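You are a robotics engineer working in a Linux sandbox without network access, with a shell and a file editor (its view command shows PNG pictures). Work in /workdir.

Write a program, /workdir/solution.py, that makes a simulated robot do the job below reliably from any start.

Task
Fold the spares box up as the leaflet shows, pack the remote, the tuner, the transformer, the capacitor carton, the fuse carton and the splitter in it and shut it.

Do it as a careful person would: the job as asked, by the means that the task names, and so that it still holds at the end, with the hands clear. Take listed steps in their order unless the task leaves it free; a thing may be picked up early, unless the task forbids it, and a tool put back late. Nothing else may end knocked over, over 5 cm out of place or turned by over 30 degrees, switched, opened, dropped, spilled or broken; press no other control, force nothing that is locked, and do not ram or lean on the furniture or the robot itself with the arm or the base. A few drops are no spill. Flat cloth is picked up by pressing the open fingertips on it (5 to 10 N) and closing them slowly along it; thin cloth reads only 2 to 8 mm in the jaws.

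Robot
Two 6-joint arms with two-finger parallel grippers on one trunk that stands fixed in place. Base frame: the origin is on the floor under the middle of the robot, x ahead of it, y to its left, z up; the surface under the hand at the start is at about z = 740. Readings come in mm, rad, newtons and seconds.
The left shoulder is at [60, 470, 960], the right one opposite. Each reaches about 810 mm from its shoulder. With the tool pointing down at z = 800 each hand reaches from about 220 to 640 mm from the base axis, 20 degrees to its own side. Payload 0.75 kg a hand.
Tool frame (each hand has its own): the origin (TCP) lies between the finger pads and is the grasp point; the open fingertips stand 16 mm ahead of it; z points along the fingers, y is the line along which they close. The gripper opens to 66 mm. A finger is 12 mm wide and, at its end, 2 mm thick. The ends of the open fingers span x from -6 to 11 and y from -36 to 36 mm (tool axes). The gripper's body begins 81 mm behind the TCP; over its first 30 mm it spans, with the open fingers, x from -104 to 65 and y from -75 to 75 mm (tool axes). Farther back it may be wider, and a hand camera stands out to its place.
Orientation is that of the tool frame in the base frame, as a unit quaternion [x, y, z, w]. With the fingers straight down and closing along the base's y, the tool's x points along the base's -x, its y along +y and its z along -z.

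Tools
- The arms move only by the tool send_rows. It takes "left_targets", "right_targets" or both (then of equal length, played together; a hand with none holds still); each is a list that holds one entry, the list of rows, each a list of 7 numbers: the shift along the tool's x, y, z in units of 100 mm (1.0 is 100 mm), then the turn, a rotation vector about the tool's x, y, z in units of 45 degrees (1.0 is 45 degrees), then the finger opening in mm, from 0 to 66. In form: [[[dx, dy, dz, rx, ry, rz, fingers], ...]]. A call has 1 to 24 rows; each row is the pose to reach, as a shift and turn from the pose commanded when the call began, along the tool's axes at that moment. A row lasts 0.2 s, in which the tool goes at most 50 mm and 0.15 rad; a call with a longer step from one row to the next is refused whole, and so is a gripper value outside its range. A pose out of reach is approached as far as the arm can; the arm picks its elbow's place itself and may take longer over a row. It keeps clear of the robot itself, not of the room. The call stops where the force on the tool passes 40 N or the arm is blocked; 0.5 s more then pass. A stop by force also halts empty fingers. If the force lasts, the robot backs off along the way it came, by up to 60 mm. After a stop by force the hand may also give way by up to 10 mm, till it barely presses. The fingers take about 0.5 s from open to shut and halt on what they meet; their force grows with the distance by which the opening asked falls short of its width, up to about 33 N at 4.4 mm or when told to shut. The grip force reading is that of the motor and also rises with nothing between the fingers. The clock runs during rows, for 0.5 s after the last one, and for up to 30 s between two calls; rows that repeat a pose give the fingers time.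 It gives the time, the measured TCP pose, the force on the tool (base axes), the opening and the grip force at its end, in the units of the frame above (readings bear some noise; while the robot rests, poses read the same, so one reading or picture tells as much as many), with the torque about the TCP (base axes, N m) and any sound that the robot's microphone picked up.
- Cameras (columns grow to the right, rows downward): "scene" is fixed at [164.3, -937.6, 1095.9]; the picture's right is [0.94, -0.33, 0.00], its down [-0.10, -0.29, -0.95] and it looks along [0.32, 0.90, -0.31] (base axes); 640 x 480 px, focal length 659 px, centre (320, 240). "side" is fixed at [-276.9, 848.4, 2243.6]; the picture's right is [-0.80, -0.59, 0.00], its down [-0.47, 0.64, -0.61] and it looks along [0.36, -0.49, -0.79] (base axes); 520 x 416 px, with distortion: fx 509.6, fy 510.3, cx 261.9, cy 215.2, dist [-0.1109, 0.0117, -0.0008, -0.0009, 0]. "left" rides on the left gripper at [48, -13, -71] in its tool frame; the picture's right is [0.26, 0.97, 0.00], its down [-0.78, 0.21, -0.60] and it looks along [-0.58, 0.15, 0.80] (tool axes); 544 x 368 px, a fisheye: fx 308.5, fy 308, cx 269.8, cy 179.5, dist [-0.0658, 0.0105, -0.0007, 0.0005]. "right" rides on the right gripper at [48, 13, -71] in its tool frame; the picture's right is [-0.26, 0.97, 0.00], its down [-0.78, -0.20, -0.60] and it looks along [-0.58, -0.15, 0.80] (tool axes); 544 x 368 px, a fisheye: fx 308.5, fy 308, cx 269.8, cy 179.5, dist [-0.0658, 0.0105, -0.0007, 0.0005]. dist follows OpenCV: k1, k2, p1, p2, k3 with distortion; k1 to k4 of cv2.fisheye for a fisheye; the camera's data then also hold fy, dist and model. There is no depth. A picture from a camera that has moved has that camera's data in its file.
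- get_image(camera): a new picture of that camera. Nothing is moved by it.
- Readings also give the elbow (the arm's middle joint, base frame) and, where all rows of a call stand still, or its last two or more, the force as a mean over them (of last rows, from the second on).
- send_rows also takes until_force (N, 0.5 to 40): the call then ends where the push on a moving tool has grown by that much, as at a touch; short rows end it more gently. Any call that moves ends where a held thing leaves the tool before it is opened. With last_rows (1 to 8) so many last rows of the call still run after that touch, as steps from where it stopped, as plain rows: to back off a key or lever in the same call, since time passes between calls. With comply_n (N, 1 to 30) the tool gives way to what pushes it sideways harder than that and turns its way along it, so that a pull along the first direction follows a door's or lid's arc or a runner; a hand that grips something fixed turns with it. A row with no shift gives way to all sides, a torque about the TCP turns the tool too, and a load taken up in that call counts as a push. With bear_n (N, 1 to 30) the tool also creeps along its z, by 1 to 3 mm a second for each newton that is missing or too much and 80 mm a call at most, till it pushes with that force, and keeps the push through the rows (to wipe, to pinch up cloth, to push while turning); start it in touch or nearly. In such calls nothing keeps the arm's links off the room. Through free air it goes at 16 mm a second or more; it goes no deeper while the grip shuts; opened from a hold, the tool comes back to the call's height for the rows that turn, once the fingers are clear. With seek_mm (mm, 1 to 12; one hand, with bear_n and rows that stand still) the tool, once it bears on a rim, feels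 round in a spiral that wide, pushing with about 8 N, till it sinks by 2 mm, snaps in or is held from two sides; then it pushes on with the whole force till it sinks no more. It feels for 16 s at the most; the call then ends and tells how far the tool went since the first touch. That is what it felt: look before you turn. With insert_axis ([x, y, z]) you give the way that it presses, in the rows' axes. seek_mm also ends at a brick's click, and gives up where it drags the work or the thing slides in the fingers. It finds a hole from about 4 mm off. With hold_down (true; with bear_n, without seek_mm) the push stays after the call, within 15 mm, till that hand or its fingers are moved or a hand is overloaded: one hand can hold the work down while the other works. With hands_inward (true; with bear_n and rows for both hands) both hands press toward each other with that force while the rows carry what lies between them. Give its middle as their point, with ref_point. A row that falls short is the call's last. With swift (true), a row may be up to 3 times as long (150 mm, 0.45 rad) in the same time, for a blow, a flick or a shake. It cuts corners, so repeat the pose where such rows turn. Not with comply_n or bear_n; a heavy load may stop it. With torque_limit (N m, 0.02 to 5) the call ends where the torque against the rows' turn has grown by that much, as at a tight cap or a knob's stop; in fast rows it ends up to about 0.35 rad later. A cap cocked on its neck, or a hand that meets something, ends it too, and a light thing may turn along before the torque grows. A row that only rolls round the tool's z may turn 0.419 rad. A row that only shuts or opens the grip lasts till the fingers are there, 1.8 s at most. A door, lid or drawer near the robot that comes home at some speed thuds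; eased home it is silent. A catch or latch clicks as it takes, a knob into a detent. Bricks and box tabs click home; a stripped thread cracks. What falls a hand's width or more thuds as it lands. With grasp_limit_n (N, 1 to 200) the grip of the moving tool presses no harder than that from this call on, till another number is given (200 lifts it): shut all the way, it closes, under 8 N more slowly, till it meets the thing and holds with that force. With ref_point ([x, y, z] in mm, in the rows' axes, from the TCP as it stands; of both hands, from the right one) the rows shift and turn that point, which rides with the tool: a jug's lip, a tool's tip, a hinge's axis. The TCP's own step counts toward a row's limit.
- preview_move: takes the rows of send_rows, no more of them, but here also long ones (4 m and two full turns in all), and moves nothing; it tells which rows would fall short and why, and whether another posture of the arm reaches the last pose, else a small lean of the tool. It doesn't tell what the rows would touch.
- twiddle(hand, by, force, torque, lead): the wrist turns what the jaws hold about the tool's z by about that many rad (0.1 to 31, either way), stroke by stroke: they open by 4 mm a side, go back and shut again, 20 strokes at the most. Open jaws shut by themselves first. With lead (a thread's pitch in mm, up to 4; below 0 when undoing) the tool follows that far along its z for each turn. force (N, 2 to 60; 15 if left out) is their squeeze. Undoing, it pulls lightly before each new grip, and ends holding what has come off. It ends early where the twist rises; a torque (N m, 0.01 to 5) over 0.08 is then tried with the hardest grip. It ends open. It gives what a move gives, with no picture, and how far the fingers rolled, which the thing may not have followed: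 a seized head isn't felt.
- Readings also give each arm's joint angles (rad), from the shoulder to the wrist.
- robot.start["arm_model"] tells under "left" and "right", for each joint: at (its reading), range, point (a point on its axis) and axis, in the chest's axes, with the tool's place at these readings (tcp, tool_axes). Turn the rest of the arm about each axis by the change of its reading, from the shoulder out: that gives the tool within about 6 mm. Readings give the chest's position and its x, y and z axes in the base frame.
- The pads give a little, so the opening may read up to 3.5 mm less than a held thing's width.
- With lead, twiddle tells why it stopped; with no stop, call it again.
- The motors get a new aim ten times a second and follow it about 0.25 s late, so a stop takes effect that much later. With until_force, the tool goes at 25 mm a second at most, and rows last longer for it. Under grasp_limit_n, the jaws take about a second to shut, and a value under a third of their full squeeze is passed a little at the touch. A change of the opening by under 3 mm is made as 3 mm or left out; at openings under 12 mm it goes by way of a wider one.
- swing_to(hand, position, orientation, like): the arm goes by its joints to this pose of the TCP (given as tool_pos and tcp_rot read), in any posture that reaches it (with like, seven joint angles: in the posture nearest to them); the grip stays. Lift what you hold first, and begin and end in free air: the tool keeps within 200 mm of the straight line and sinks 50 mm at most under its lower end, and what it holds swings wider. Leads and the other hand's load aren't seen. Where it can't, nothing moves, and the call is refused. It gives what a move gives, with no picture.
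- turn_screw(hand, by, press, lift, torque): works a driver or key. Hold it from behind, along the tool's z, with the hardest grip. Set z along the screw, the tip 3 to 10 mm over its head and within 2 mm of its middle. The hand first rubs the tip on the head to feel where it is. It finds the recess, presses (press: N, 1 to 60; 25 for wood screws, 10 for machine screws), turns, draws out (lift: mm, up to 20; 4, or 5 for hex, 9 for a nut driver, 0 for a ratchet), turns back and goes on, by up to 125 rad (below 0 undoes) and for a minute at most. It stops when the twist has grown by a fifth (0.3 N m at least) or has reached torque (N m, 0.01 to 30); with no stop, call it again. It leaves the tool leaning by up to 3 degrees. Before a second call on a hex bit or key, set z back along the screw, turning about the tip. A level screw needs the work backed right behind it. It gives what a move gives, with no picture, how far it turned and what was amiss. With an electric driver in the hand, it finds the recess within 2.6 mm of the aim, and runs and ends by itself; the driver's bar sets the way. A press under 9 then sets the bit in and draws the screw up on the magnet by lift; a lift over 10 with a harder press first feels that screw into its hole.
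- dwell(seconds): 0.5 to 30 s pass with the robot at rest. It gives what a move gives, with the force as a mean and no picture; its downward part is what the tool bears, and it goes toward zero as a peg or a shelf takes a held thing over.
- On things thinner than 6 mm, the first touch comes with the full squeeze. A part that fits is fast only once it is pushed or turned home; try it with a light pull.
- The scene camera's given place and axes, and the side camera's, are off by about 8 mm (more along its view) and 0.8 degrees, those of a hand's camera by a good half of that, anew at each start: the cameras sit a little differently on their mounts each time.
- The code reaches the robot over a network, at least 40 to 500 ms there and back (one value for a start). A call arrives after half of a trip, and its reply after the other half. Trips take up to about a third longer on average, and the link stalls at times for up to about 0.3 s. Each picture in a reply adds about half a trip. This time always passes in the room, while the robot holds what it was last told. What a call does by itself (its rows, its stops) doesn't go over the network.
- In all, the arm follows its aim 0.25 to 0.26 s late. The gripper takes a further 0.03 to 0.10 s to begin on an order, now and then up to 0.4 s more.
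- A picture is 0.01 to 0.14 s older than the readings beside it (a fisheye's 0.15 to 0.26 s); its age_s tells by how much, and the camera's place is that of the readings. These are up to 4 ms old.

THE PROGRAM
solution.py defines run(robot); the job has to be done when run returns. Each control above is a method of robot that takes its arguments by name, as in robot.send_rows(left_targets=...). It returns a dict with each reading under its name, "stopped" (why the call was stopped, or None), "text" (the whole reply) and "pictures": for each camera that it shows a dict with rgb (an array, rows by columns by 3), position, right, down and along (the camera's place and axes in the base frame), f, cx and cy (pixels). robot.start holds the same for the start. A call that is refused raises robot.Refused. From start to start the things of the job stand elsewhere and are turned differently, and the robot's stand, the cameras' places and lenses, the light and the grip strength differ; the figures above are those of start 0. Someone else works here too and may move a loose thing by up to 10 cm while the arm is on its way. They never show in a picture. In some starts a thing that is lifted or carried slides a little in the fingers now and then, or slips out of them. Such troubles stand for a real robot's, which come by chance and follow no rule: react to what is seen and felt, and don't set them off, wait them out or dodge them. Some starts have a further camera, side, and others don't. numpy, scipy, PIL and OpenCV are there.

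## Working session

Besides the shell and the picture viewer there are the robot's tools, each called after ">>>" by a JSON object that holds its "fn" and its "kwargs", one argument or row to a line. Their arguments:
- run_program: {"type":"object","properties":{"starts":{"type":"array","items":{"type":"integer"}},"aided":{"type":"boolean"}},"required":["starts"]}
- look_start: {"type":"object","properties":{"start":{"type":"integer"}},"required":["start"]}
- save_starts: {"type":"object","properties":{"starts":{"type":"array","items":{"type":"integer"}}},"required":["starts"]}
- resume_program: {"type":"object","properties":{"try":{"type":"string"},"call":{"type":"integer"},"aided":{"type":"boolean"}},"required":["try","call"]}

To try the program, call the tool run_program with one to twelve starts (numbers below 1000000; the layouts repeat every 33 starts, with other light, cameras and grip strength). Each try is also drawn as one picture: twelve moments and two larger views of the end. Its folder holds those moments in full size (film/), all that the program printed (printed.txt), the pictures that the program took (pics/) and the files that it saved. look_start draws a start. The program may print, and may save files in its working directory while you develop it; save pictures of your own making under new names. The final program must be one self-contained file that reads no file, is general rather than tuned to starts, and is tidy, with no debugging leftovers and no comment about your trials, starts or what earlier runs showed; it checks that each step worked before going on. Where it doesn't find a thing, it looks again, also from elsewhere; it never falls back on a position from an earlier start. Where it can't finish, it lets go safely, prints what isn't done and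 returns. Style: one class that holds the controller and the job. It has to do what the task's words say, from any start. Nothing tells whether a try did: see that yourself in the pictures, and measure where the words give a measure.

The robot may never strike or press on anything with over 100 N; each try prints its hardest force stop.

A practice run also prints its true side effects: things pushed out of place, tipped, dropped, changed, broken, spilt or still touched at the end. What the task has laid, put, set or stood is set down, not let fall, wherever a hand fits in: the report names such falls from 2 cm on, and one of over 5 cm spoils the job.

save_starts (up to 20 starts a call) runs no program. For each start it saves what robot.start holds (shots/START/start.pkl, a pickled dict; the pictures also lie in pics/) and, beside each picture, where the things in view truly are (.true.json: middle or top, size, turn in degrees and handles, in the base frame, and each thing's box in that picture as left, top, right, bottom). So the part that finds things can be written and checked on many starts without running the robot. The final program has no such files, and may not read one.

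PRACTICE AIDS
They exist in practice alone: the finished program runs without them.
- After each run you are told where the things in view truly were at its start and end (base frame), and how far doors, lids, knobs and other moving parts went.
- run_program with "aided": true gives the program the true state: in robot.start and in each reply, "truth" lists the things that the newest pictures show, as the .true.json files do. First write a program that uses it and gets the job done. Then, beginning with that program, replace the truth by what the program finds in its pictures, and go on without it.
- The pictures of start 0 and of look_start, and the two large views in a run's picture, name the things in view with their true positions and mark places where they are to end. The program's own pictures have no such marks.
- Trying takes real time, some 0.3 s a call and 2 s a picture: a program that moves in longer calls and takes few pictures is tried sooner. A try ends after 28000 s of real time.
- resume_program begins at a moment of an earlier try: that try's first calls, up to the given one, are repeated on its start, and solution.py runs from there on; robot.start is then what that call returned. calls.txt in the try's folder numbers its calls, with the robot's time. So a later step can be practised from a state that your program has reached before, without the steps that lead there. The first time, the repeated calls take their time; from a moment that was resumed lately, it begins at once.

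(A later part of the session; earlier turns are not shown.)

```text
truly, at the start (base frame, mm): spares box middle [403.0, -47.0, 741.0], turned 8.0 degrees; remote middle [493.0, 366.0, 749.0], turned -158.0 degrees; spares box inside top [403.0, -45.0, 743.0], turned 8.0 degrees; tuner middle [384.0, -293.0, 748.0], turned -155.0 degrees; transformer middle [599.0, 308.0, 756.0], turned 11.0 degrees; capacitor carton middle [394.0, -411.0, 755.0], turned 25.0 degrees; fuse carton middle [306.0, -383.0, 751.0], turned 114.0 degrees; splitter middle [474.0, -384.0, 750.0], turned -6.0 degrees; spares box back wall middle [387.0, 68.0, 741.0], turned to -0.0 degrees (shut 90.0, open 0.0); spares box left back ear middle [248.0, 48.0, 741.0], turned to 0.0 degrees (shut 90.0, open 0.0); spares box lid middle [372.0, 177.0, 741.0], turned to 0.0 degrees (shut 90.0, open 0.0); spares box left side middle [264.0, -66.0, 741.0], turned to 0.0 degrees (shut 90.0, open 0.0); spares box left lid wing middle [242.0, 162.0, 741.0], turned to 0.0 degrees (shut 90.0, open 0.0); spares box right back ear middle [527.0, 87.0, 741.0], turned to 0.0 degrees (shut 90.0, open 0.0); spares box inner wall middle [427.0, -215.0, 741.0], turned to -0.0 degrees (shut 90.0, open 0.0); spares box wall top middle [423.0, -189.0, 741.0], turned to -0.0 degrees (shut 90.0, open 0.0)
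truly, at the end (base frame, mm): spares box middle [372.0, -88.0, 741.0], turned -16.0 degrees; remote middle [490.0, 365.0, 749.0], turned -92.0 degrees; spares box inside top [372.0, -87.0, 743.0], turned -16.0 degrees; tuner middle [487.0, -307.0, 748.0], turned -149.0 degrees; transformer middle [599.0, 308.0, 756.0], turned 11.0 degrees; capacitor carton middle [394.0, -411.0, 755.0], turned 25.0 degrees; fuse carton middle [306.0, -383.0, 751.0], turned 114.0 degrees; splitter middle [474.0, -384.0, 750.0], turned -6.0 degrees; spares box lid flap middle [452.0, 187.0, 882.0], turned to -5.5 degrees (shut 90.0, open 0.0); spares box lid middle [428.0, 104.0, 821.0], turned to -0.9 degrees (shut 90.0, open 0.0); spares box left lid wing middle [313.0, 129.0, 838.0], turned to 73.4 degrees (shut 90.0, open 0.0); spares box right lid wing middle [533.0, 65.0, 838.0], turned to 90.8 degrees (shut 90.0, open 0.0); spares box wall top middle [347.0, -173.0, 790.0], turned to 79.2 degrees (shut 90.0, open 0.0); spares box front wall middle [346.0, -177.0, 766.0], turned to 89.5 degrees (shut 90.0, open 0.0); spares box inner wall middle [348.0, -170.0, 767.0], turned to 99.8 degrees (shut 90.0, open 0.0); spares box left front ear middle [264.0, -149.0, 766.0], turned to 89.6 degrees (shut 90.0, open 0.0)
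truly, parts that move: spares box back wall turns from 90 (shut) to 0 (open) degrees: -0 at the start, -0.1 to 90.5 on the way, 37 at the end; spares box left back ear turns from 90 (shut) to 0 (open) degrees: 0 at the start, -21.1 to 155.6 on the way, 88.8 at the end; spares box lid turns from 90 (shut) to 0 (open) degrees: 0 at the start, -5.8 to 12.1 on the way, -0.9 at the end; spares box left side turns from 90 (shut) to 0 (open) degrees: 0 at the start, -0.1 to 143.7 on the way, 89.9 at the end; spares box left lid wing turns from 90 (shut) to 0 (open) degrees: 0 at the start, 0 to 140.9 on the way, 73.4 at the end; spares box right back ear turns from 90 (shut) to 0 (open) degrees: 0 at the start, -27.9 to 155.9 on the way, 89 at the end; spares box inner wall turns from 90 (shut) to 0 (open) degrees: -0 at the start, -0 to 108.6 on the way, 99.8 at the end; spares box wall top turns from 90 (shut) to 0 (open) degrees: -0 at the start, -0.1 to 93.7 on the way, 79.2 at the end

start 8: the program ran to its end; ended at 947 s after 526 calls; force stops 1, the hardest at 40 N; side effects: none; picture: runs/052_start8/film.png
truly, at the start (base frame, mm): spares box middle [316.0, -151.0, 741.0], turned 16.0 degrees; remote middle [389.0, 253.0, 749.0], turned -62.0 degrees; spares box inside top [315.0, -150.0, 743.0], turned 16.0 degrees; tuner middle [421.0, -396.0, 748.0], turned 79.0 degrees; transformer middle [426.0, 377.0, 756.0], turned 67.0 degrees; capacitor carton middle [224.0, -467.0, 755.0], turned 24.0 degrees; fuse carton middle [331.0, -444.0, 751.0], turned -160.0 degrees; splitter middle [516.0, -406.0, 750.0], turned 171.0 degrees; reflector screen middle [370.0, -613.0, 785.0], turned -90.0 degrees; spares box inner wall middle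 [362.0, -315.0, 741.0], turned to -0.0 degrees (shut 90.0, open 0.0); spares box wall top middle [354.0, -289.0, 741.0], turned to -0.0 degrees (shut 90.0, open 0.0); spares box front wall middle [347.0, -263.0, 741.0], turned to -0.0 degrees (shut 90.0, open 0.0); spares box lid middle [254.0, 66.0, 741.0], turned to -0.0 degrees (shut 90.0, open 0.0); spares box back wall middle [284.0, -40.0, 741.0], turned to -0.0 degrees (shut 90.0, open 0.0); spares box left front ear middle [212.0, -303.0, 741.0], turned to -0.0 degrees (shut 90.0, open 0.0); spares box right front ear middle [483.0, -226.0, 741.0], turned to -0.0 degrees (shut 90.0, open 0.0)
truly, at the end (base frame, mm): spares box middle [374.0, -84.0, 741.0], turned -16.0 degrees; remote middle [543.0, 309.0, 749.0], turned -121.0 degrees; spares box inside top [375.0, -82.0, 743.0], turned -16.0 degrees; tuner middle [421.0, -396.0, 748.0], turned 79.0 degrees; transformer middle [426.0, 377.0, 756.0], turned 67.0 degrees; capacitor carton middle [224.0, -467.0, 755.0], turned 24.0 degrees; fuse carton middle [331.0, -444.0, 751.0], turned -160.0 degrees; splitter middle [516.0, -406.0, 750.0], turned 171.0 degrees; spares box lid flap middle [452.0, 190.0, 886.0], turned to -5.7 degrees (shut 90.0, open 0.0); spares box lid middle [428.0, 107.0, 824.0], turned to -0.7 degrees (shut 90.0, open 0.0); spares box left lid wing middle [315.0, 130.0, 840.0], turned to 80.0 degrees (shut 90.0, open 0.0); spares box right lid wing middle [531.0, 69.0, 840.0], turned to 98.1 degrees (shut 90.0, open 0.0); spares box wall top middle [350.0, -169.0, 790.0], turned to 77.8 degrees (shut 90.0, open 0.0); spares box front wall middle [349.0, -172.0, 766.0], turned to 89.5 degrees (shut 90.0, open 0.0); spares box inner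 wall middle [351.0, -165.0, 767.0], turned to 101.2 degrees (shut 90.0, open 0.0); spares box left front ear middle [266.0, -145.0, 766.0], turned to 89.6 degrees (shut 90.0, open 0.0)
truly, parts that move: spares box inner wall turns from 90 (shut) to 0 (open) degrees: -0 at the start, -0 to 110 on the way, 101.2 at the end; spares box wall top turns from 90 (shut) to 0 (open) degrees: -0 at the start, -0.2 to 85.1 on the way, 77.8 at the end; spares box front wall turns from 90 (shut) to 0 (open) degrees: -0 at the start, -0 to 90.9 on the way, 89.5 at the end; spares box lid turns from 90 (shut) to 0 (open) degrees: -0 at the start, -5.1 to 11.6 on the way, -0.7 at the end; spares box back wall turns from 90 (shut) to 0 (open) degrees: -0 at the start, -0.5 to 90.5 on the way, 38 at the end; spares box left front ear turns from 90 (shut) to 0 (open) degrees: -0 at the start, -18.1 to 147.1 on the way, 89.6 at the end; spares box right front ear turns from 90 (shut) to 0 (open) degrees: -0 at the start, -37.4 to 147.6 on the way, 89.6 at the end; spares box lid flap turns from 90 (shut) to 0 (open) degrees: 0 at the start, -16.8 to 1.5 on the way, -5.7 at the end

start 12: the program ran to its end; ended at 1214 s after 739 calls; force stops 0; side effects: none; picture: runs/052_start12/film.png
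truly, at the start (base frame, mm): spares box middle [359.0, -201.0, 741.0], turned -18.0 degrees; remote middle [321.0, 299.0, 749.0], turned -69.0 degrees; spares box inside top [360.0, -199.0, 743.0], turned -18.0 degrees; tuner middle [573.0, -398.0, 748.0], turned 83.0 degrees; transformer middle [532.0, 214.0, 756.0], turned 60.0 degrees; capacitor carton middle [531.0, -509.0, 755.0], turned 27.0 degrees; fuse carton middle [271.0, -455.0, 751.0], turned -47.0 degrees; splitter middle [403.0, -477.0, 750.0], turned -145.0 degrees; spares box left back ear middle [262.0, -48.0, 741.0], turned to 0.0 degrees (shut 90.0, open 0.0); spares box left lid wing middle [307.0, 58.0, 741.0], turned to 0.0 degrees (shut 90.0, open 0.0); spares box back wall middle [395.0, -91.0, 741.0], turned to -0.0 degrees (shut 90.0, open 0.0); spares box left side middle [225.0, -157.0, 741.0], turned to 0.0 degrees (shut 90.0, open 0.0); spares box inner wall middle [306.0, -363.0, 741.0], turned to 0.0 degrees (shut 90.0, open 0.0); spares box wall top middle [314.0, -337.0, 741.0], turned to -0.0 degrees (shut 90.0, open 0.0); spares box lid middle [430.0, 14.0, 741.0], turned to 0.0 degrees (shut 90.0, open 0.0); spares box front wall middle [323.0, -311.0, 741.0], turned to -0.0 degrees (shut 90.0, open 0.0)
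truly, at the end (base frame, mm): spares box middle [369.0, -45.0, 741.0], turned -1.0 degrees; remote middle [369.0, 14.0, 752.0], turned -91.0 degrees; spares box inside top [369.0, -43.0, 743.0], turned -1.0 degrees; tuner middle [437.0, -48.0, 751.0], turned -1.0 degrees; transformer middle [296.0, -37.0, 759.0], turned 178.0 degrees; capacitor carton middle [359.0, -38.0, 758.0], turned 0.0 degrees; fuse carton middle [329.0, -90.0, 754.0], turned -3.0 degrees; splitter middle [402.0, -91.0, 753.0], turned 178.0 degrees; spares box wall top middle [367.0, -133.0, 790.0], turned to 79.2 degrees (shut 90.0, open 0.0); spares box front wall middle [367.0, -136.0, 766.0], turned to 89.5 degrees (shut 90.0, open 0.0); spares box inner wall middle [367.0, -129.0, 767.0], turned to 99.8 degrees (shut 90.0, open 0.0); spares box lid flap middle [367.0, -126.0, 765.0], turned to 89.1 degrees (shut 90.0, open 0.0); spares box left front ear middle [279.0, -131.0, 766.0], turned to 89.6 degrees (shut 90.0, open 0.0); spares box back wall middle [371.0, 47.0, 766.0], turned to 90.3 degrees (shut 90.0, open 0.0); spares box right front ear middle [454.0, -135.0, 766.0], turned to 89.6 degrees (shut 90.0, open 0.0); spares box lid middle [369.0, -40.0, 787.0], turned to 91.2 degrees (shut 90.0, open 0.0)
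truly, parts that move: spares box left back ear turns from 90 (shut) to 0 (open) degrees: 0 at the start, -26.8 to 158 on the way, 89.8 at the end; spares box left lid wing turns from 90 (shut) to 0 (open) degrees: 0 at the start, 0 to 164.8 on the way, 89.7 at the end; spares box back wall turns from 90 (shut) to 0 (open) degrees: -0 at the start, -0.4 to 90.5 on the way, 90.3 at the end; spares box left side turns from 90 (shut) to 0 (open) degrees: 0 at the start, 0 to 146.1 on the way, 89.3 at the end; spares box inner wall turns from 90 (shut) to 0 (open) degrees: 0 at the start, 0 to 105.2 on the way, 99.8 at the end; spares box wall top turns from 90 (shut) to 0 (open) degrees: -0 at the start, -0.2 to 95.6 on the way, 79.2 at the end; spares box lid turns from 90 (shut) to 0 (open) degrees: 0 at the start, -6.5 to 91.2 on the way, 91.2 at the end; spares box front wall turns from 90 (shut) to 0 (open) degrees: -0 at the start, -0.1 to 91.2 on the way, 89.5 at the end

start 15: the program ran to its end; ended at 945 s after 539 calls; force stops 0; side effects: none; picture: runs/052_start15/film.png
truly, at the start (base frame, mm): spares box middle [321.0, -183.0, 741.0], turned -18.0 degrees; remote middle [341.0, 280.0, 749.0], turned -2.0 degrees; spares box inside top [322.0, -181.0, 743.0], turned -18.0 degrees; tuner middle [352.0, -506.0, 748.0], turned -127.0 degrees; transformer middle [527.0, 197.0, 756.0], turned -7.0 degrees; capacitor carton middle [476.0, -397.0, 755.0], turned -121.0 degrees; fuse carton middle [235.0, -402.0, 751.0], turned 79.0 degrees; splitter middle [261.0, -475.0, 750.0], turned 151.0 degrees; spares box left back ear middle [223.0, -31.0, 741.0], turned to 0.0 degrees (shut 90.0, open 0.0); spares box back wall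 middle [357.0, -73.0, 741.0], turned to -0.0 degrees (shut 90.0, open 0.0); spares box left side middle [187.0, -140.0, 741.0], turned to 0.0 degrees (shut 90.0, open 0.0); spares box left lid wing middle [267.0, 75.0, 741.0], turned to 0.0 degrees (shut 90.0, open 0.0); spares box lid middle [390.0, 33.0, 741.0], turned to 0.0 degrees (shut 90.0, open 0.0); reflector screen middle [370.0, -613.0, 785.0], turned -90.0 degrees; spares box right back ear middle [490.0, -116.0, 741.0], turned to 0.0 degrees (shut 90.0, open 0.0); spares box inner wall middle [270.0, -345.0, 741.0], turned to 0.0 degrees (shut 90.0, open 0.0)
truly, at the end (base frame, mm): spares box middle [370.0, -81.0, 741.0], turned -15.0 degrees; remote middle [334.0, 338.0, 749.0], turned 91.0 degrees; spares box inside top [370.0, -79.0, 743.0], turned -15.0 degrees; tuner middle [352.0, -506.0, 748.0], turned -127.0 degrees; transformer middle [564.0, 277.0, 756.0], turned -25.0 degrees; capacitor carton middle [476.0, -397.0, 755.0], turned -121.0 degrees; fuse carton middle [235.0, -402.0, 751.0], turned 79.0 degrees; splitter middle [261.0, -475.0, 750.0], turned 151.0 degrees; spares box lid flap middle [443.0, 200.0, 878.0], turned to -6.5 degrees (shut 90.0, open 0.0); spares box lid middle [420.0, 115.0, 819.0], turned to -0.5 degrees (shut 90.0, open 0.0); spares box left lid wing middle [304.0, 137.0, 835.0], turned to 71.4 degrees (shut 90.0, open 0.0); spares box right lid wing middle [525.0, 79.0, 836.0], turned to 95.4 degrees (shut 90.0, open 0.0); spares box wall top middle [347.0, -166.0, 790.0], turned to 79.7 degrees (shut 90.0, open 0.0); spares box front wall middle [346.0, -169.0, 766.0], turned to 89.5 degrees (shut 90.0, open 0.0); spares box inner wall middle [348.0, -162.0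, 767.0], turned to 99.3 degrees (shut 90.0, open 0.0); spares box back wall middle [398.0, 27.0, 756.0], turned to 35.4 degrees (shut 90.0, open 0.0)
truly, parts that move: spares box left back ear turns from 90 (shut) to 0 (open) degrees: 0 at the start, -59.6 to 155.1 on the way, 88.3 at the end; spares box back wall turns from 90 (shut) to 0 (open) degrees: -0 at the start, -0.2 to 90.5 on the way, 35.4 at the end; spares box left side turns from 90 (shut) to 0 (open) degrees: 0 at the start, 0 to 155.2 on the way, 90 at the end; spares box left lid wing turns from 90 (shut) to 0 (open) degrees: 0 at the start, 0 to 139.9 on the way, 71.4 at the end; spares box lid turns from 90 (shut) to 0 (open) degrees: 0 at the start, -8.4 to 11.6 on the way, -0.5 at the end; spares box right back ear turns from 90 (shut) to 0 (open) degrees: 0 at the start, -29.3 to 156.9 on the way, 89.3 at the end; spares box inner wall turns from 90 (shut) to 0 (open) degrees: 0 at the start, 0 to 106.4 on the way, 99.3 at the end; spares box wall top turns from 90 (shut) to 0 (open) degrees: -0 at the start, -0.2 to 96.2 on the way, 79.7 at the end

start 18: the program ran to its end; ended at 1094 s after 623 calls; force stops 0; side effects: none; picture: runs/052_start18/film.png
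truly, at the start (base frame, mm): spares box middle [353.0, -72.0, 741.0], turned -10.0 degrees; remote middle [396.0, 430.0, 749.0], turned -149.0 degrees; spares box inside top [353.0, -70.0, 743.0], turned -10.0 degrees; tuner middle [224.0, -361.0, 748.0], turned -150.0 degrees; transformer middle [523.0, 287.0, 756.0], turned -169.0 degrees; capacitor carton middle [407.0, -355.0, 755.0], turned 159.0 degrees; fuse carton middle [499.0, -334.0, 751.0], turned 97.0 degrees; splitter middle [372.0, -445.0, 750.0], turned 151.0 degrees; spares box right front ear middle [471.0, -212.0, 741.0], turned to -0.0 degrees (shut 90.0, open 0.0); spares box inner wall middle [324.0, -240.0, 741.0], turned to 0.0 degrees (shut 90.0, open 0.0); spares box wall top middle [328.0, -213.0, 741.0], turned to -0.0 degrees (shut 90.0, open 0.0); spares box front wall middle [333.0, -186.0, 741.0], turned to -0.0 degrees (shut 90.0, open 0.0); spares box right side middle [491.0, -96.0, 741.0], turned to 0.0 degrees (shut 90.0, open 0.0); spares box left back ear middle [234.0, 65.0, 741.0], turned to 0.0 degrees (shut 90.0, open 0.0); reflector screen middle [370.0, -563.0, 785.0], turned -90.0 degrees; spares box back wall middle [373.0, 42.0, 741.0], turned to -0.0 degrees (shut 90.0, open 0.0)
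truly, at the end (base frame, mm): spares box middle [369.0, -34.0, 741.0], turned 1.0 degrees; remote middle [355.0, 25.0, 752.0], turned -89.0 degrees; spares box inside top [369.0, -33.0, 743.0], turned 1.0 degrees; tuner middle [224.0, -361.0, 748.0], turned -150.0 degrees; transformer middle [538.0, 306.0, 756.0], turned 151.0 degrees; capacitor carton middle [407.0, -355.0, 755.0], turned 159.0 degrees; fuse carton middle [499.0, -334.0, 751.0], turned 97.0 degrees; splitter middle [372.0, -445.0, 750.0], turned 151.0 degrees; spares box lid flap middle [366.0, 235.0, 890.0], turned to 58.0 degrees (shut 90.0, open 0.0); spares box lid middle [367.0, 166.0, 820.0], turned to -0.3 degrees (shut 90.0, open 0.0); reflector screen middle [370.0, -563.0, 785.0], turned -90.0 degrees; spares box left lid wing middle [255.0, 157.0, 837.0], turned to 91.4 degrees (shut 90.0, open 0.0); spares box right lid wing middle [478.0, 159.0, 837.0], turned to 91.7 degrees (shut 90.0, open 0.0); spares box left front ear middle [283.0, -124.0, 766.0], turned to 89.6 degrees (shut 90.0, open 0.0); spares box wall top middle [370.0, -123.0, 790.0], turned to 80.7 degrees (shut 90.0, open 0.0); spares box front wall middle [370.0, -126.0, 766.0], turned to 89.5 degrees (shut 90.0, open 0.0)
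truly, parts that move: spares box right front ear turns from 90 (shut) to 0 (open) degrees: -0 at the start, -42.3 to 152.2 on the way, 89.6 at the end; spares box inner wall turns from 90 (shut) to 0 (open) degrees: 0 at the start, 0 to 108.3 on the way, 98.3 at the end; spares box wall top turns from 90 (shut) to 0 (open) degrees: -0 at the start, -0.2 to 97.7 on the way, 80.7 at the end; spares box front wall turns from 90 (shut) to 0 (open) degrees: -0 at the start, -0 to 90.6 on the way, 89.5 at the end; spares box right side turns from 90 (shut) to 0 (open) degrees: 0 at the start, 0 to 149.9 on the way, 89.7 at the end; spares box left back ear turns from 90 (shut) to 0 (open) degrees: 0 at the start, -27.5 to 157.4 on the way, 89.7 at the end; spares box back wall turns from 90 (shut) to 0 (open) degrees: -0 at the start, -0.4 to 90.5 on the way, 36 at the end; spares box lid flap turns from 90 (shut) to 0 (open) degrees: 0 at the start, -16 to 101.7 on the way, 58 at the end

start 26: the program ran to its end; ended at 822 s after 505 calls; force stops 0; side effects: none; picture: runs/052_start26/film.png
truly, at the start (base frame, mm): spares box middle [296.0, -77.0, 741.0], turned -5.0 degrees; remote middle [387.0, 341.0, 749.0], turned -77.0 degrees; spares box inside top [297.0, -76.0, 743.0], turned -5.0 degrees; tuner middle [518.0, -327.0, 748.0], turned -144.0 degrees; transformer middle [521.0, 325.0, 756.0], turned -177.0 degrees; capacitor carton middle [394.0, -416.0, 755.0], turned -106.0 degrees; fuse carton middle [297.0, -460.0, 751.0], turned -67.0 degrees; splitter middle [310.0, -384.0, 750.0], turned 132.0 degrees; spares box right front ear middle [426.0, -207.0, 741.0], turned to -0.0 degrees (shut 90.0, open 0.0); spares box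 inner wall middle [281.0, -247.0, 741.0], turned to 0.0 degrees (shut 90.0, open 0.0); reflector screen middle [370.0, -613.0, 785.0], turned -90.0 degrees; spares box wall top middle [284.0, -220.0, 741.0], turned to -0.0 degrees (shut 90.0, open 0.0); spares box back wall middle [307.0, 38.0, 741.0], turned to -0.0 degrees (shut 90.0, open 0.0); spares box front wall middle [286.0, -193.0, 741.0], turned to -0.0 degrees (shut 90.0, open 0.0); spares box left back ear middle [167.0, 50.0, 741.0], turned to 0.0 degrees (shut 90.0, open 0.0); spares box lid middle [316.0, 148.0, 741.0], turned to 0.0 degrees (shut 90.0, open 0.0)
truly, at the end (base frame, mm): spares box middle [350.0, -100.0, 741.0], turned 0.0 degrees; remote middle [382.0, 339.0, 749.0], turned -89.0 degrees; spares box inside top [350.0, -98.0, 743.0], turned 0.0 degrees; tuner middle [518.0, -327.0, 748.0], turned -144.0 degrees; transformer middle [554.0, 292.0, 756.0], turned 151.0 degrees; capacitor carton middle [394.0, -416.0, 755.0], turned -106.0 degrees; fuse carton middle [297.0, -460.0, 751.0], turned -67.0 degrees; splitter middle [310.0, -384.0, 750.0], turned 132.0 degrees; spares box lid flap middle [352.0, 187.0, 882.0], turned to -1.3 degrees (shut 90.0, open 0.0); spares box lid middle [351.0, 100.0, 821.0], turned to -0.9 degrees (shut 90.0, open 0.0); spares box left lid wing middle [221.0, 104.0, 823.0], turned to 1.0 degrees (shut 90.0, open 0.0); spares box right lid wing middle [468.0, 92.0, 837.0], turned to 76.3 degrees (shut 90.0, open 0.0); spares box wall top middle [350.0, -188.0, 790.0], turned to 80.2 degrees (shut 90.0, open 0.0); spares box front wall middle [350.0, -192.0, 766.0], turned to 89.5 degrees (shut 90.0, open 0.0); spares box inner wall middle [350.0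, -185.0, 767.0], turned to 98.8 degrees (shut 90.0, open 0.0); spares box right front ear middle [437.0, -189.0, 766.0], turned to 89.6 degrees (shut 90.0, open 0.0)
truly, parts that move: spares box right front ear turns from 90 (shut) to 0 (open) degrees: -0 at the start, -55 to 149.6 on the way, 89.6 at the end; spares box inner wall turns from 90 (shut) to 0 (open) degrees: 0 at the start, 0 to 108.6 on the way, 98.8 at the end; spares box wall top turns from 90 (shut) to 0 (open) degrees: -0 at the start, -0.1 to 95.8 on the way, 80.2 at the end; spares box back wall turns from 90 (shut) to 0 (open) degrees: -0 at the start, -0.6 to 90.5 on the way, 36.7 at the end; spares box front wall turns from 90 (shut) to 0 (open) degrees: -0 at the start, -0 to 90.7 on the way, 89.5 at the end; spares box left back ear turns from 90 (shut) to 0 (open) degrees: 0 at the start, -22.3 to 152.7 on the way, 86.9 at the end; spares box lid turns from 90 (shut) to 0 (open) degrees: 0 at the start, -2.8 to 12 on the way, -0.9 at the end; spares box lid flap turns from 90 (shut) to 0 (open) degrees: 0 at the start, -13.8 to 1.5 on the way, -1.3 at the end

start 27: the program ran to its end; ended at 931 s after 491 calls; force stops 0; side effects: none; picture: runs/052_start27/film.png
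truly, at the start (base frame, mm): spares box middle [378.0, -19.0, 741.0], turned 18.0 degrees; remote middle [482.0, 452.0, 749.0], turned 104.0 degrees; spares box inside top [377.0, -17.0, 743.0], turned 18.0 degrees; tuner middle [492.0, -372.0, 748.0], turned -43.0 degrees; transformer middle [513.0, 362.0, 756.0], turned -134.0 degrees; capacitor carton middle [400.0, -389.0, 755.0], turned 80.0 degrees; fuse carton middle [663.0, -108.0, 751.0], turned -157.0 degrees; splitter middle [296.0, -300.0, 750.0], turned 65.0 degrees; spares box back wall middle [341.0, 91.0, 741.0], turned to -0.0 degrees (shut 90.0, open 0.0); spares box right back ear middle [475.0, 135.0, 741.0], turned to 0.0 degrees (shut 90.0, open 0.0); spares box lid middle [306.0, 196.0, 741.0], turned to 0.0 degrees (shut 90.0, open 0.0); spares box right lid wing middle [429.0, 240.0, 741.0], turned to 0.0 degrees (shut 90.0, open 0.0); spares box wall top middle [423.0, -154.0, 741.0], turned to -0.0 degrees (shut 90.0, open 0.0); spares box inner wall middle [432.0, -180.0, 741.0], turned to -0.0 degrees (shut 90.0, open 0.0); spares box front wall middle [415.0, -128.0, 741.0], turned to -0.0 degrees (shut 90.0, open 0.0); spares box left front ear middle [282.0, -175.0, 741.0], turned to -0.0 degrees (shut 90.0, open 0.0)
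truly, at the end (base frame, mm): spares box middle [349.0, -106.0, 741.0], turned -1.0 degrees; remote middle [482.0, 452.0, 749.0], turned 104.0 degrees; spares box inside top [349.0, -104.0, 743.0], turned -1.0 degrees; tuner middle [492.0, -372.0, 748.0], turned -43.0 degrees; transformer middle [513.0, 362.0, 756.0], turned -134.0 degrees; capacitor carton middle [400.0, -389.0, 755.0], turned 80.0 degrees; fuse carton middle [580.0, -257.0, 751.0], turned -120.0 degrees; splitter middle [314.0, -375.0, 750.0], turned 29.0 degrees; spares box lid flap middle [353.0, 177.0, 888.0], turned to -1.2 degrees (shut 90.0, open 0.0); spares box lid middle [351.0, 92.0, 824.0], turned to -0.5 degrees (shut 90.0, open 0.0); spares box left lid wing middle [221.0, 96.0, 826.0], turned to 1.0 degrees (shut 90.0, open 0.0); spares box right lid wing middle [466.0, 82.0, 840.0], turned to 81.5 degrees (shut 90.0, open 0.0); spares box wall top middle [348.0, -194.0, 790.0], turned to 79.7 degrees (shut 90.0, open 0.0); spares box front wall middle [348.0, -198.0, 766.0], turned to 89.5 degrees (shut 90.0, open 0.0); spares box inner wall middle [348.0, -191.0, 767.0], turned to 99.3 degrees (shut 90.0, open 0.0); spares box left front ear middle [261.0, -193.0, 766.0], turned to 89.6 degrees (shut 90.0, open 0.0)
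truly, parts that move: spares box back wall turns from 90 (shut) to 0 (open) degrees: -0 at the start, -0.3 to 90.5 on the way, 37.9 at the end; spares box right back ear turns from 90 (shut) to 0 (open) degrees: 0 at the start, -38.6 to 157.1 on the way, 89.3 at the end; spares box lid turns from 90 (shut) to 0 (open) degrees: 0 at the start, -1.8 to 11.4 on the way, -0.5 at the end; spares box right lid wing turns from 90 (shut) to 0 (open) degrees: 0 at the start, 0 to 145.8 on the way, 81.5 at the end; spares box wall top turns from 90 (shut) to 0 (open) degrees: -0 at the start, -0.1 to 97.7 on the way, 79.7 at the end; spares box inner wall turns from 90 (shut) to 0 (open) degrees: -0 at the start, -0 to 111.4 on the way, 99.3 at the end; spares box front wall turns from 90 (shut) to 0 (open) degrees: -0 at the start, -0 to 90.8 on the way, 89.5 at the end; spares box left front ear turns from 90 (shut) to 0 (open) degrees: -0 at the start, -30.1 to 149 on the way, 89.6 at the end

start 30: the program ran to its end; ended at 786 s after 487 calls; force stops 0; side effects: none; picture: runs/052_start30/film.png
truly, at the start (base frame, mm): spares box middle [364.0, -224.0, 741.0], turned 6.0 degrees; remote middle [274.0, 259.0, 749.0], turned -52.0 degrees; spares box inside top [363.0, -223.0, 743.0], turned 6.0 degrees; tuner middle [373.0, -571.0, 748.0], turned -151.0 degrees; transformer middle [390.0, 178.0, 756.0], turned -126.0 degrees; capacitor carton middle [292.0, -620.0, 755.0], turned 59.0 degrees; fuse carton middle [303.0, -501.0, 751.0], turned 174.0 degrees; splitter middle [439.0, -474.0, 750.0], turned 29.0 degrees; spares box lid middle [340.0, 1.0, 741.0], turned to 0.0 degrees (shut 90.0, open 0.0); spares box left lid wing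 middle [210.0, -9.0, 741.0], turned to 0.0 degrees (shut 90.0, open 0.0); spares box back wall middle [352.0, -109.0, 741.0], turned to -0.0 degrees (shut 90.0, open 0.0); spares box left back ear middle [212.0, -124.0, 741.0], turned to 0.0 degrees (shut 90.0, open 0.0); spares box lid flap middle [329.0, 106.0, 741.0], turned to 0.0 degrees (shut 90.0, open 0.0); spares box right lid wing middle [470.0, 18.0, 741.0], turned to 0.0 degrees (shut 90.0, open 0.0); spares box left side middle [224.0, -239.0, 741.0], turned to 0.0 degrees (shut 90.0, open 0.0); spares box right back ear middle [491.0, -95.0, 741.0], turned to 0.0 degrees (shut 90.0, open 0.0)
truly, at the end (base frame, mm): spares box middle [338.0, -110.0, 741.0], turned -1.0 degrees; remote middle [585.0, 303.0, 749.0], turned -91.0 degrees; spares box inside top [338.0, -108.0, 743.0], turned -1.0 degrees; tuner middle [373.0, -571.0, 748.0], turned -151.0 degrees; transformer middle [589.0, 230.0, 756.0], turned 0.0 degrees; capacitor carton middle [292.0, -620.0, 755.0], turned 59.0 degrees; fuse carton middle [303.0, -501.0, 751.0], turned 174.0 degrees; splitter middle [439.0, -474.0, 750.0], turned 29.0 degrees; spares box lid flap middle [344.0, 172.0, 889.0], turned to 1.1 degrees (shut 90.0, open 0.0); spares box lid middle [342.0, 88.0, 824.0], turned to -0.8 degrees (shut 90.0, open 0.0); spares box left lid wing middle [211.0, 93.0, 826.0], turned to 1.0 degrees (shut 90.0, open 0.0); spares box right lid wing middle [456.0, 77.0, 841.0], turned to 81.7 degrees (shut 90.0, open 0.0); spares box wall top middle [336.0, -198.0, 790.0], turned to 79.7 degrees (shut 90.0, open 0.0); spares box front wall middle [335.0, -201.0, 766.0], turned to 89.5 degrees (shut 90.0, open 0.0); spares box inner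 wall middle [336.0, -194.0, 767.0], turned to 99.3 degrees (shut 90.0, open 0.0); spares box left front ear middle [248.0, -196.0, 765.0], turned to 89.6 degrees (shut 90.0, open 0.0)
truly, parts that move: spares box lid turns from 90 (shut) to 0 (open) degrees: 0 at the start, -2.7 to 12.1 on the way, -0.8 at the end; spares box left lid wing turns from 90 (shut) to 0 (open) degrees: 0 at the start, 0 to 1.4 on the way, 1 at the end; spares box back wall turns from 90 (shut) to 0 (open) degrees: -0 at the start, -0.3 to 90.5 on the way, 38.6 at the end; spares box left back ear turns from 90 (shut) to 0 (open) degrees: 0 at the start, -27.9 to 157.4 on the way, 89.6 at the end; spares box lid flap turns from 90 (shut) to 0 (open) degrees: 0 at the start, -12.5 to 1.5 on the way, 1.1 at the end; spares box right lid wing turns from 90 (shut) to 0 (open) degrees: 0 at the start, 0 to 144.8 on the way, 81.7 at the end; spares box left side turns from 90 (shut) to 0 (open) degrees: 0 at the start, 0 to 146.8 on the way, 90.4 at the end; spares box right back ear turns from 90 (shut) to 0 (open) degrees: 0 at the start, -34 to 154.2 on the way, 86.8 at the end

start 31: the program ran to its end; ended at 737 s after 457 calls; force stops 0; side effects: none; picture: runs/052_start31/film.png
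truly, at the start (base frame, mm): spares box middle [357.0, -119.0, 741.0], turned -17.0 degrees; remote middle [414.0, 305.0, 749.0], turned -98.0 degrees; spares box inside top [358.0, -118.0, 743.0], turned -17.0 degrees; tuner middle [447.0, -365.0, 748.0], turned -132.0 degrees; transformer middle [343.0, 387.0, 756.0], turned -63.0 degrees; capacitor carton middle [346.0, -432.0, 755.0], turned -155.0 degrees; fuse carton middle [362.0, -517.0, 751.0], turned 133.0 degrees; splitter middle [219.0, -353.0, 750.0], turned -44.0 degrees; spares box left back ear middle [256.0, 31.0, 741.0], turned to 0.0 degrees (shut 90.0, open 0.0); spares box left side middle [223.0, -79.0, 741.0], turned to 0.0 degrees (shut 90.0, open 0.0); spares box back wall middle [391.0, -8.0, 741.0], turned to -0.0 degrees (shut 90.0, open 0.0); reflector screen middle [370.0, -613.0, 785.0], turned -90.0 degrees; spares box left lid wing middle [298.0, 138.0, 741.0], turned to 0.0 degrees (shut 90.0, open 0.0); spares box lid middle [422.0, 98.0, 741.0], turned to 0.0 degrees (shut 90.0, open 0.0); spares box left front ear middle [189.0, -191.0, 741.0], turned to -0.0 degrees (shut 90.0, open 0.0); spares box front wall middle [324.0, -230.0, 741.0], turned to -0.0 degrees (shut 90.0, open 0.0)
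truly, at the end (base frame, mm): spares box middle [341.0, -112.0, 741.0], turned -2.0 degrees; remote middle [458.0, 331.0, 749.0], turned -88.0 degrees; spares box inside top [341.0, -110.0, 743.0], turned -2.0 degrees; tuner middle [447.0, -365.0, 748.0], turned -132.0 degrees; transformer middle [343.0, 387.0, 756.0], turned -63.0 degrees; capacitor carton middle [346.0, -432.0, 755.0], turned -155.0 degrees; fuse carton middle [362.0, -517.0, 751.0], turned 133.0 degrees; splitter middle [219.0, -353.0, 750.0], turned -44.0 degrees; spares box lid flap middle [349.0, 174.0, 884.0], turned to -1.7 degrees (shut 90.0, open 0.0); spares box lid middle [347.0, 88.0, 821.0], turned to -0.8 degrees (shut 90.0, open 0.0); spares box left lid wing middle [216.0, 94.0, 824.0], turned to 1.0 degrees (shut 90.0, open 0.0); spares box right lid wing middle [463.0, 76.0, 838.0], turned to 77.5 degrees (shut 90.0, open 0.0); spares box wall top middle [338.0, -200.0, 790.0], turned to 79.4 degrees (shut 90.0, open 0.0); spares box front wall middle [338.0, -204.0, 766.0], turned to 89.5 degrees (shut 90.0, open 0.0); spares box inner wall middle [338.0, -196.0, 767.0], turned to 99.6 degrees (shut 90.0, open 0.0); spares box left front ear middle [251.0, -198.0, 765.0], turned to 89.6 degrees (shut 90.0, open 0.0)
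truly, parts that move: spares box left back ear turns from 90 (shut) to 0 (open) degrees: 0 at the start, -28.5 to 155.2 on the way, 87.9 at the end; spares box left side turns from 90 (shut) to 0 (open) degrees: 0 at the start, 0 to 146.9 on the way, 90.1 at the end; spares box back wall turns from 90 (shut) to 0 (open) degrees: -0 at the start, -0.3 to 90.5 on the way, 37 at the end; spares box left lid wing turns from 90 (shut) to 0 (open) degrees: 0 at the start, 0 to 1.4 on the way, 1 at the end; spares box lid turns from 90 (shut) to 0 (open) degrees: 0 at the start, -4.1 to 12.2 on the way, -0.8 at the end; spares box left front ear turns from 90 (shut) to 0 (open) degrees: -0 at the start, -28.6 to 148.8 on the way, 89.6 at the end; spares box front wall turns from 90 (shut) to 0 (open) degrees: -0 at the start, -0 to 90.6 on the way, 89.5 at the end; spares box inner wall turns from 90 (shut) to 0 (open) degrees: 0 at the start, 0 to 109.8 on the way, 99.6 at the end
```

```bash
cd /workdir; for s in 1 2 3 5 8 12 15 18 26 27 30 31; do echo "== $s"; W=170 ./lg 052_start$s | grep -E "TROUBLE|FAILED|FINISHED|!!" | grep -v "heard: click" | head -12; done
```

```text
== 1
484 FAILED pinch the far wing the far wing does not stay as folded
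== 2
443 !! stopped in row 20 (left hand): the held thing left the tool; the commanded pose is now the measured one stopped in row 20 (left hand): the held thing left the tool
443 TROUBLE stopped in row 20 (left hand): the held thing left the tool; the commanded pose is now the measured one
488 !! stopped in row 20 (left hand): the held thing left the tool; the commanded pose is now the measured one stopped in row 20 (left hand): the held thing left the tool
488 TROUBLE stopped in row 20 (left hand): the held thing left the tool; the commanded pose is now the measured one
675 !! stopped in row 16 (right hand): the held thing left the tool; the commanded pose is now the measured one stopped in row 16 (right hand): the held thing left the to
675 TROUBLE stopped in row 16 (right hand): the held thing left the tool; the commanded pose is now the measured one
726 !! stopped in row 13 (right hand): the held thing left the tool; the commanded pose is now the measured one stopped in row 13 (right hand): the held thing left the to
726 TROUBLE stopped in row 13 (right hand): the held thing left the tool; the commanded pose is now the measured one
738 TROUBLE the wings do not go into the tray
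787 FAILED shut the lid the lid does not stay as folded
== 3
332 !! stopped in row 2 (left hand): the force on the tool passed its limit at 40 N (the readings are from after the stop); the commanded pose is now the measured one sto
332 TROUBLE stopped in row 2 (left hand): the force on the tool passed its limit at 40 N (the readings are from after the stop); the commanded pose is now the measured on
344 !! stopped in row 3 (right hand): the held thing left the tool; the commanded pose is now the measured one stopped in row 3 (right hand): the held thing left the tool
344 TROUBLE stopped in row 3 (right hand): the held thing left the tool; the commanded pose is now the measured one
356 !! stopped in row 3 (right hand): the held thing left the tool; the commanded pose is now the measured one stopped in row 3 (right hand): the held thing left the tool
356 TROUBLE stopped in row 3 (right hand): the held thing left the tool; the commanded pose is now the measured one
363 FAILED roll the front wall the wall top does not stay as folded
== 5
422 !! stopped in row 4 (right hand): the force on the tool passed its limit at 40 N (the readings are from after the stop); the commanded pose is now the measured one st
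422 TROUBLE stopped in row 4 (right hand): the force on the tool passed its limit at 40 N (the readings are from after the stop); the commanded pose is now the measured o
478 !! stopped in row 21 (left hand): the held thing left the tool; the commanded pose is now the measured one stopped in row 21 (left hand): the held thing left the tool
478 TROUBLE stopped in row 21 (left hand): the held thing left the tool; the commanded pose is now the measured one
576 FAILED pinch the near wing the near wing does not stay as folded
== 8
134 !! stopped in row 3 (right hand): the force on the tool passed its limit at 40 N (the readings are from after the stop); the commanded pose is now the measured one st
134 TROUBLE stopped in row 3 (right hand): the force on the tool passed its limit at 40 N (the readings are from after the stop); the commanded pose is now the measured o
525 FAILED pinch the near wing the near wing does not stay as folded
== 12
445 !! stopped in row 21 (left hand): the held thing left the tool; the commanded pose is now the measured one stopped in row 21 (left hand): the held thing left the tool
445 TROUBLE stopped in row 21 (left hand): the held thing left the tool; the commanded pose is now the measured one
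506 !! stopped in row 21 (left hand): the held thing left the tool; the commanded pose is now the measured one stopped in row 21 (left hand): the held thing left the tool
506 TROUBLE stopped in row 21 (left hand): the held thing left the tool; the commanded pose is now the measured one
739 FINISHED
== 15
538 FAILED pinch the near wing the near wing does not stay as folded
== 18
421 !! stopped in row 21 (left hand): the held thing left the tool; the commanded pose is now the measured one stopped in row 21 (left hand): the held thing left the tool
421 TROUBLE stopped in row 21 (left hand): the held thing left the tool; the commanded pose is now the measured one
540 !! right hand out of reach, approached as far as the arm can: row 1 (row 1: the arm would meet the robot's body; short by 20.0 mm and 0.0 rad)
541 !! right hand out of reach, approached as far as the arm can: row 1 (row 1: the arm would meet the robot's body; short by 10.0 mm and 0.0 rad)
542 !! right hand out of reach, approached as far as the arm can: row 1 (row 1: the arm would meet the robot's body; short by 18.0 mm and 0.017 rad)
542 TROUBLE the tuner is not in the fingers
551 !! right hand out of reach, approached as far as the arm can: row 1 (row 1: the arm would meet the robot's body; short by 20.0 mm and 0.0 rad)
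552 !! right hand out of reach, approached as far as the arm can: row 1 (row 1: the arm would meet the robot's body; short by 9.0 mm and 0.0 rad)
553 !! right hand out of reach, approached as far as the arm can: row 1 (row 1: the arm would meet the robot's body; short by 17.0 mm and 0.0 rad)
553 TROUBLE the tuner is not in the fingers
562 !! right hand out of reach, approached as far as the arm can: row 1 (row 1: the arm would meet the robot's body; short by 20.0 mm and 0.0 rad)
563 !! right hand out of reach, approached as far as the arm can: row 1 (row 1: the arm would meet the robot's body; short by 8.0 mm and 0.0 rad)
== 26
86 TROUBLE the transformer is not in the fingers
504 FAILED pinch the far wing the far wing does not stay as folded
== 27
85 TROUBLE the splitter is not in the fingers
490 FAILED pinch the far wing the far wing does not stay as folded
== 30
486 FAILED pinch the far wing the far wing does not stay as folded
== 31
456 FAILED pinch the far wing the far wing does not stay as folded
```

```bash
cd /workdir && W=170 ./ls_ 052_start12
```

```text
59 share 0.84 (361,-199,-18) mat 204.0 -580.0 392.0 far 384 rem(320,300,21) e3 tun(580,-396,-90) e4 tra(532,220,81) e3 cap(532,-504,24) e2 fus(284,-460,42) e12 spl(404,-4
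64 SEEN remote (322,300,21) err (-1,-1,90) True
82 SEEN transformer (532,216,66) err (-2,-1,6) True
100 LOOK make room 0.85 (361,-200,-18) err [-0.8 -1.3 -0.1]
113 LOOK crease the near side 0.91 (385,-86,-3) err [-0.8 -0.2 -0.2]
124 LOOK crease the near side 0.93 (388,-65,-1) err [-0.3 -0.7 0.1]
138 LOOK crease the near side 0.94 (389,-69,-1) err [-0.5 -0.6 0.1] *ns=9/9
150 LOOK fold the near side 0.92 (397,-59,0) err [-0.1 -0.2 -0.2]
178 LOOK fold the near side 0.92 (398,-59,0) err [-0.1 -0.4 0.5] *ns=85/83 *nfe=-11/-11 *nbe=-11/-12
194 LOOK crease the far side 0.94 (398,-58,0) err [-0.4 0. -0.1] *fs=17/17
204 LOOK fold the far side 0.93 (390,-57,0) err [-0.8 -1.3 -0.3]
231 LOOK fold the far side 0.92 (389,-58,-1) err [0.3 -1.2 -0.3] *fs=85/83 *ffe=-10/-10 *fbe=-10/-11
247 LOOK fold the far front ear 0.90 (387,-55,-1) err [-0.2 -0.1 -0.2] *ffe=85/86
263 LOOK fold the far back ear 0.91 (386,-54,-1) err [-1.1 0.1 0.8] *fbe=90/84
275 LOOK fold the near front ear 0.92 (392,-57,-1) err [-0. -0.7 -0.1]
290 LOOK fold the near front ear 0.89 (390,-55,-1) err [-0.8 -1.3 0.1] *nfe=85/86 fbe=90/84
302 LOOK fold the near back ear 0.89 (394,-55,-1) err [-0.7 -0.7 0.2]
317 LOOK fold the near back ear 0.90 (394,-55,-1) err [-0.5 -0.2 0.2] *nbe=90/86
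329 LOOK square the sides 0.92 (395,-55,-1) err [-1.1 -0.3 0. ] *ns=86/85 nbe=90/86 *fs=86/83 fbe=90/84
345 LOOK crease the front wall 0.91 (394,-60,-2) err [-0.3 -0.8 0.2] *fW=16/17 nbe=90/86
361 !! heard: click, click
368 LOOK roll the front wall 0.94 (389,-55,-2) err [-0.6 0.7 0.7] *fW=90/88 *Wt=79/83 *iW=100/99 nbe=90/86 ffe=90/84 fbe=90/83
380 LOOK crease the back wall 0.94 (397,-54,0) err [-1.4 0.5 -0. ] Wt=79/83 nfe=90/85 nbe=90/86 ffe=90/84
395 LOOK crease the back wall 0.83 (394,-51,1) err [-0.2 0.6 0.3] Wt=79/83 *bW=14/15 nfe=90/85 fbe=89/83
407 LOOK raise the lid 0.81 (348,-99,0) err [-0.4 0.3 -0.1] Wt=79/83 nfe=90/85
419 LOOK raise the lid 0.68 (346,-104,-1) err [-1. -0.1 0.4] Wt=79/83 *bW=?/40 nfe=90/85 ffe=90/83
438 LOOK fold the far wing 0.67 (345,-106,-1) err [-0.5 -0.2 -0.2] Wt=79/84 nfe=90/85 ffe=90/84 *fw=84/80
445 !! stopped in row 21 (left hand): the held thing left the tool; the commanded pose is now the measured one stopped in row 21 (left hand): the held thing left the tool
445 TROUBLE stopped in row 21 (left hand): the held thing left the tool; the commanded pose is now the measured one
452 LOOK pinch the far wing 0.69 (345,-80,4) err [-0.5 0.4 0.6] Wt=79/84 nfe=90/84 ffe=90/84 *fw=91/88
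464 LOOK fold the near wing 0.73 (378,-79,-14) err [-1.3 0.7 0.7] Wt=79/84 nfe=90/84
483 LOOK fold the near wing 0.71 (376,-83,-15) err [-1.2 -0.1 -0.2] Wt=79/84 flap=-6/1 nfe=90/84 *nw=82/79 ffe=90/84
492 peek fW=90 Wt=79 iW=100 flap=-6 ns=89 nfe=90 nw=126
500 LOOK pinch the near wing 0.71 (373,-83,-15) err [-0.8 2. 0.7] Wt=79/84 flap=-6/1 nfe=90/84 *nw=82/80 ffe=90/84 fw=91/87
506 !! stopped in row 21 (left hand): the held thing left the tool; the commanded pose is now the measured one stopped in row 21 (left hand): the held thing left the tool
506 TROUBLE stopped in row 21 (left hand): the held thing left the tool; the commanded pose is now the measured one
513 LOOK pinch the near wing 0.69 (386,-60,-22) err [-0.2 1. 0.1] Wt=79/84 flap=-4/0 nfe=90/84 *nw=90/87 ffe=90/83 fw=91/87
525 LOOK fold the flap 0.75 (372,-33,-1) err [-1. 0.3 0.3] Wt=79/84 nfe=90/84 fw=91/87
539 LOOK fold the flap 0.78 (371,-34,0) err [-1.2 -0. 0.6] Wt=79/85 *flap=58/58 nfe=90/84 fbe=90/83
549 SEEN remote (320,334,0) err (-1,-1,89) True
567 LOOK pack the remote 0.75 (371,-34,0) err [-0.9 -0. 0.6] Wt=79/85 nfe=90/84
576 SEEN tuner (576,-396,84) err (0,-1,1) True
594 LOOK pack the tuner 0.75 (371,-33,0) err [-0.7 0.5 0.5] Wt=79/85 nfe=90/84
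604 SEEN transformer (570,272,-36) err (-2,1,-7) True
622 LOOK pack the transformer 0.76 (372,-33,0) err [-0.5 1. 0.5] Wt=79/85 nfe=90/84
631 SEEN capacitor carton (536,-504,24) err (2,2,-3) True
650 LOOK pack the capacitor carton 0.77 (371,-33,0) err [-1.1 0.5 0.5] Wt=79/85 nfe=90/84
659 SEEN fuse carton (276,-452,-42) err (2,1,5) True
677 LOOK pack the fuse carton 0.79 (370,-36,-1) err [-1.3 -0.7 0.3] Wt=79/85 nfe=90/84
686 SEEN splitter (404,-474,36) err (-2,0,1) True
704 LOOK pack the splitter 0.74 (371,-36,0) err [0.1 -0. 0.6] Wt=79/86 nfe=90/84
710 peek fW=90 Wt=79 iW=100 bW=90 lid=68 flap=58 nw=90 fw=91
717 peek fW=90 Wt=79 iW=100 bW=90 lid=71 flap=80 nbe=90 fbe=90
719 peek fW=90 Wt=79 iW=100 bW=90 lid=71 flap=98 nbe=90 fbe=90
721 peek fW=90 Wt=79 iW=100 bW=90 lid=72 flap=115 nbe=90 fbe=90
723 peek fW=90 Wt=79 iW=100 bW=90 lid=76 flap=119 nbe=90 fbe=90
725 peek fW=90 Wt=79 iW=100 bW=90 lid=79 flap=118 nbe=90 fbe=90
727 peek fW=90 Wt=79 iW=100 bW=90 lid=79 flap=96 nbe=90 fbe=90
729 peek fW=90 Wt=79 iW=100 bW=90 lid=91 flap=89 nbe=90 ffe=90
736 LOOK shut the lid 0.91 (370,-42,-1) err [-1.7 0.6 -0.2] Wt=79/87 *bW=90/88 *lid=91/95 *flap=89/89 nfe=90/85 ffe=90/84
739 peek fW=90 Wt=79 iW=100 bW=90 lid=91 flap=89 nfe=90 ffe=90
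739 FINISHED
```

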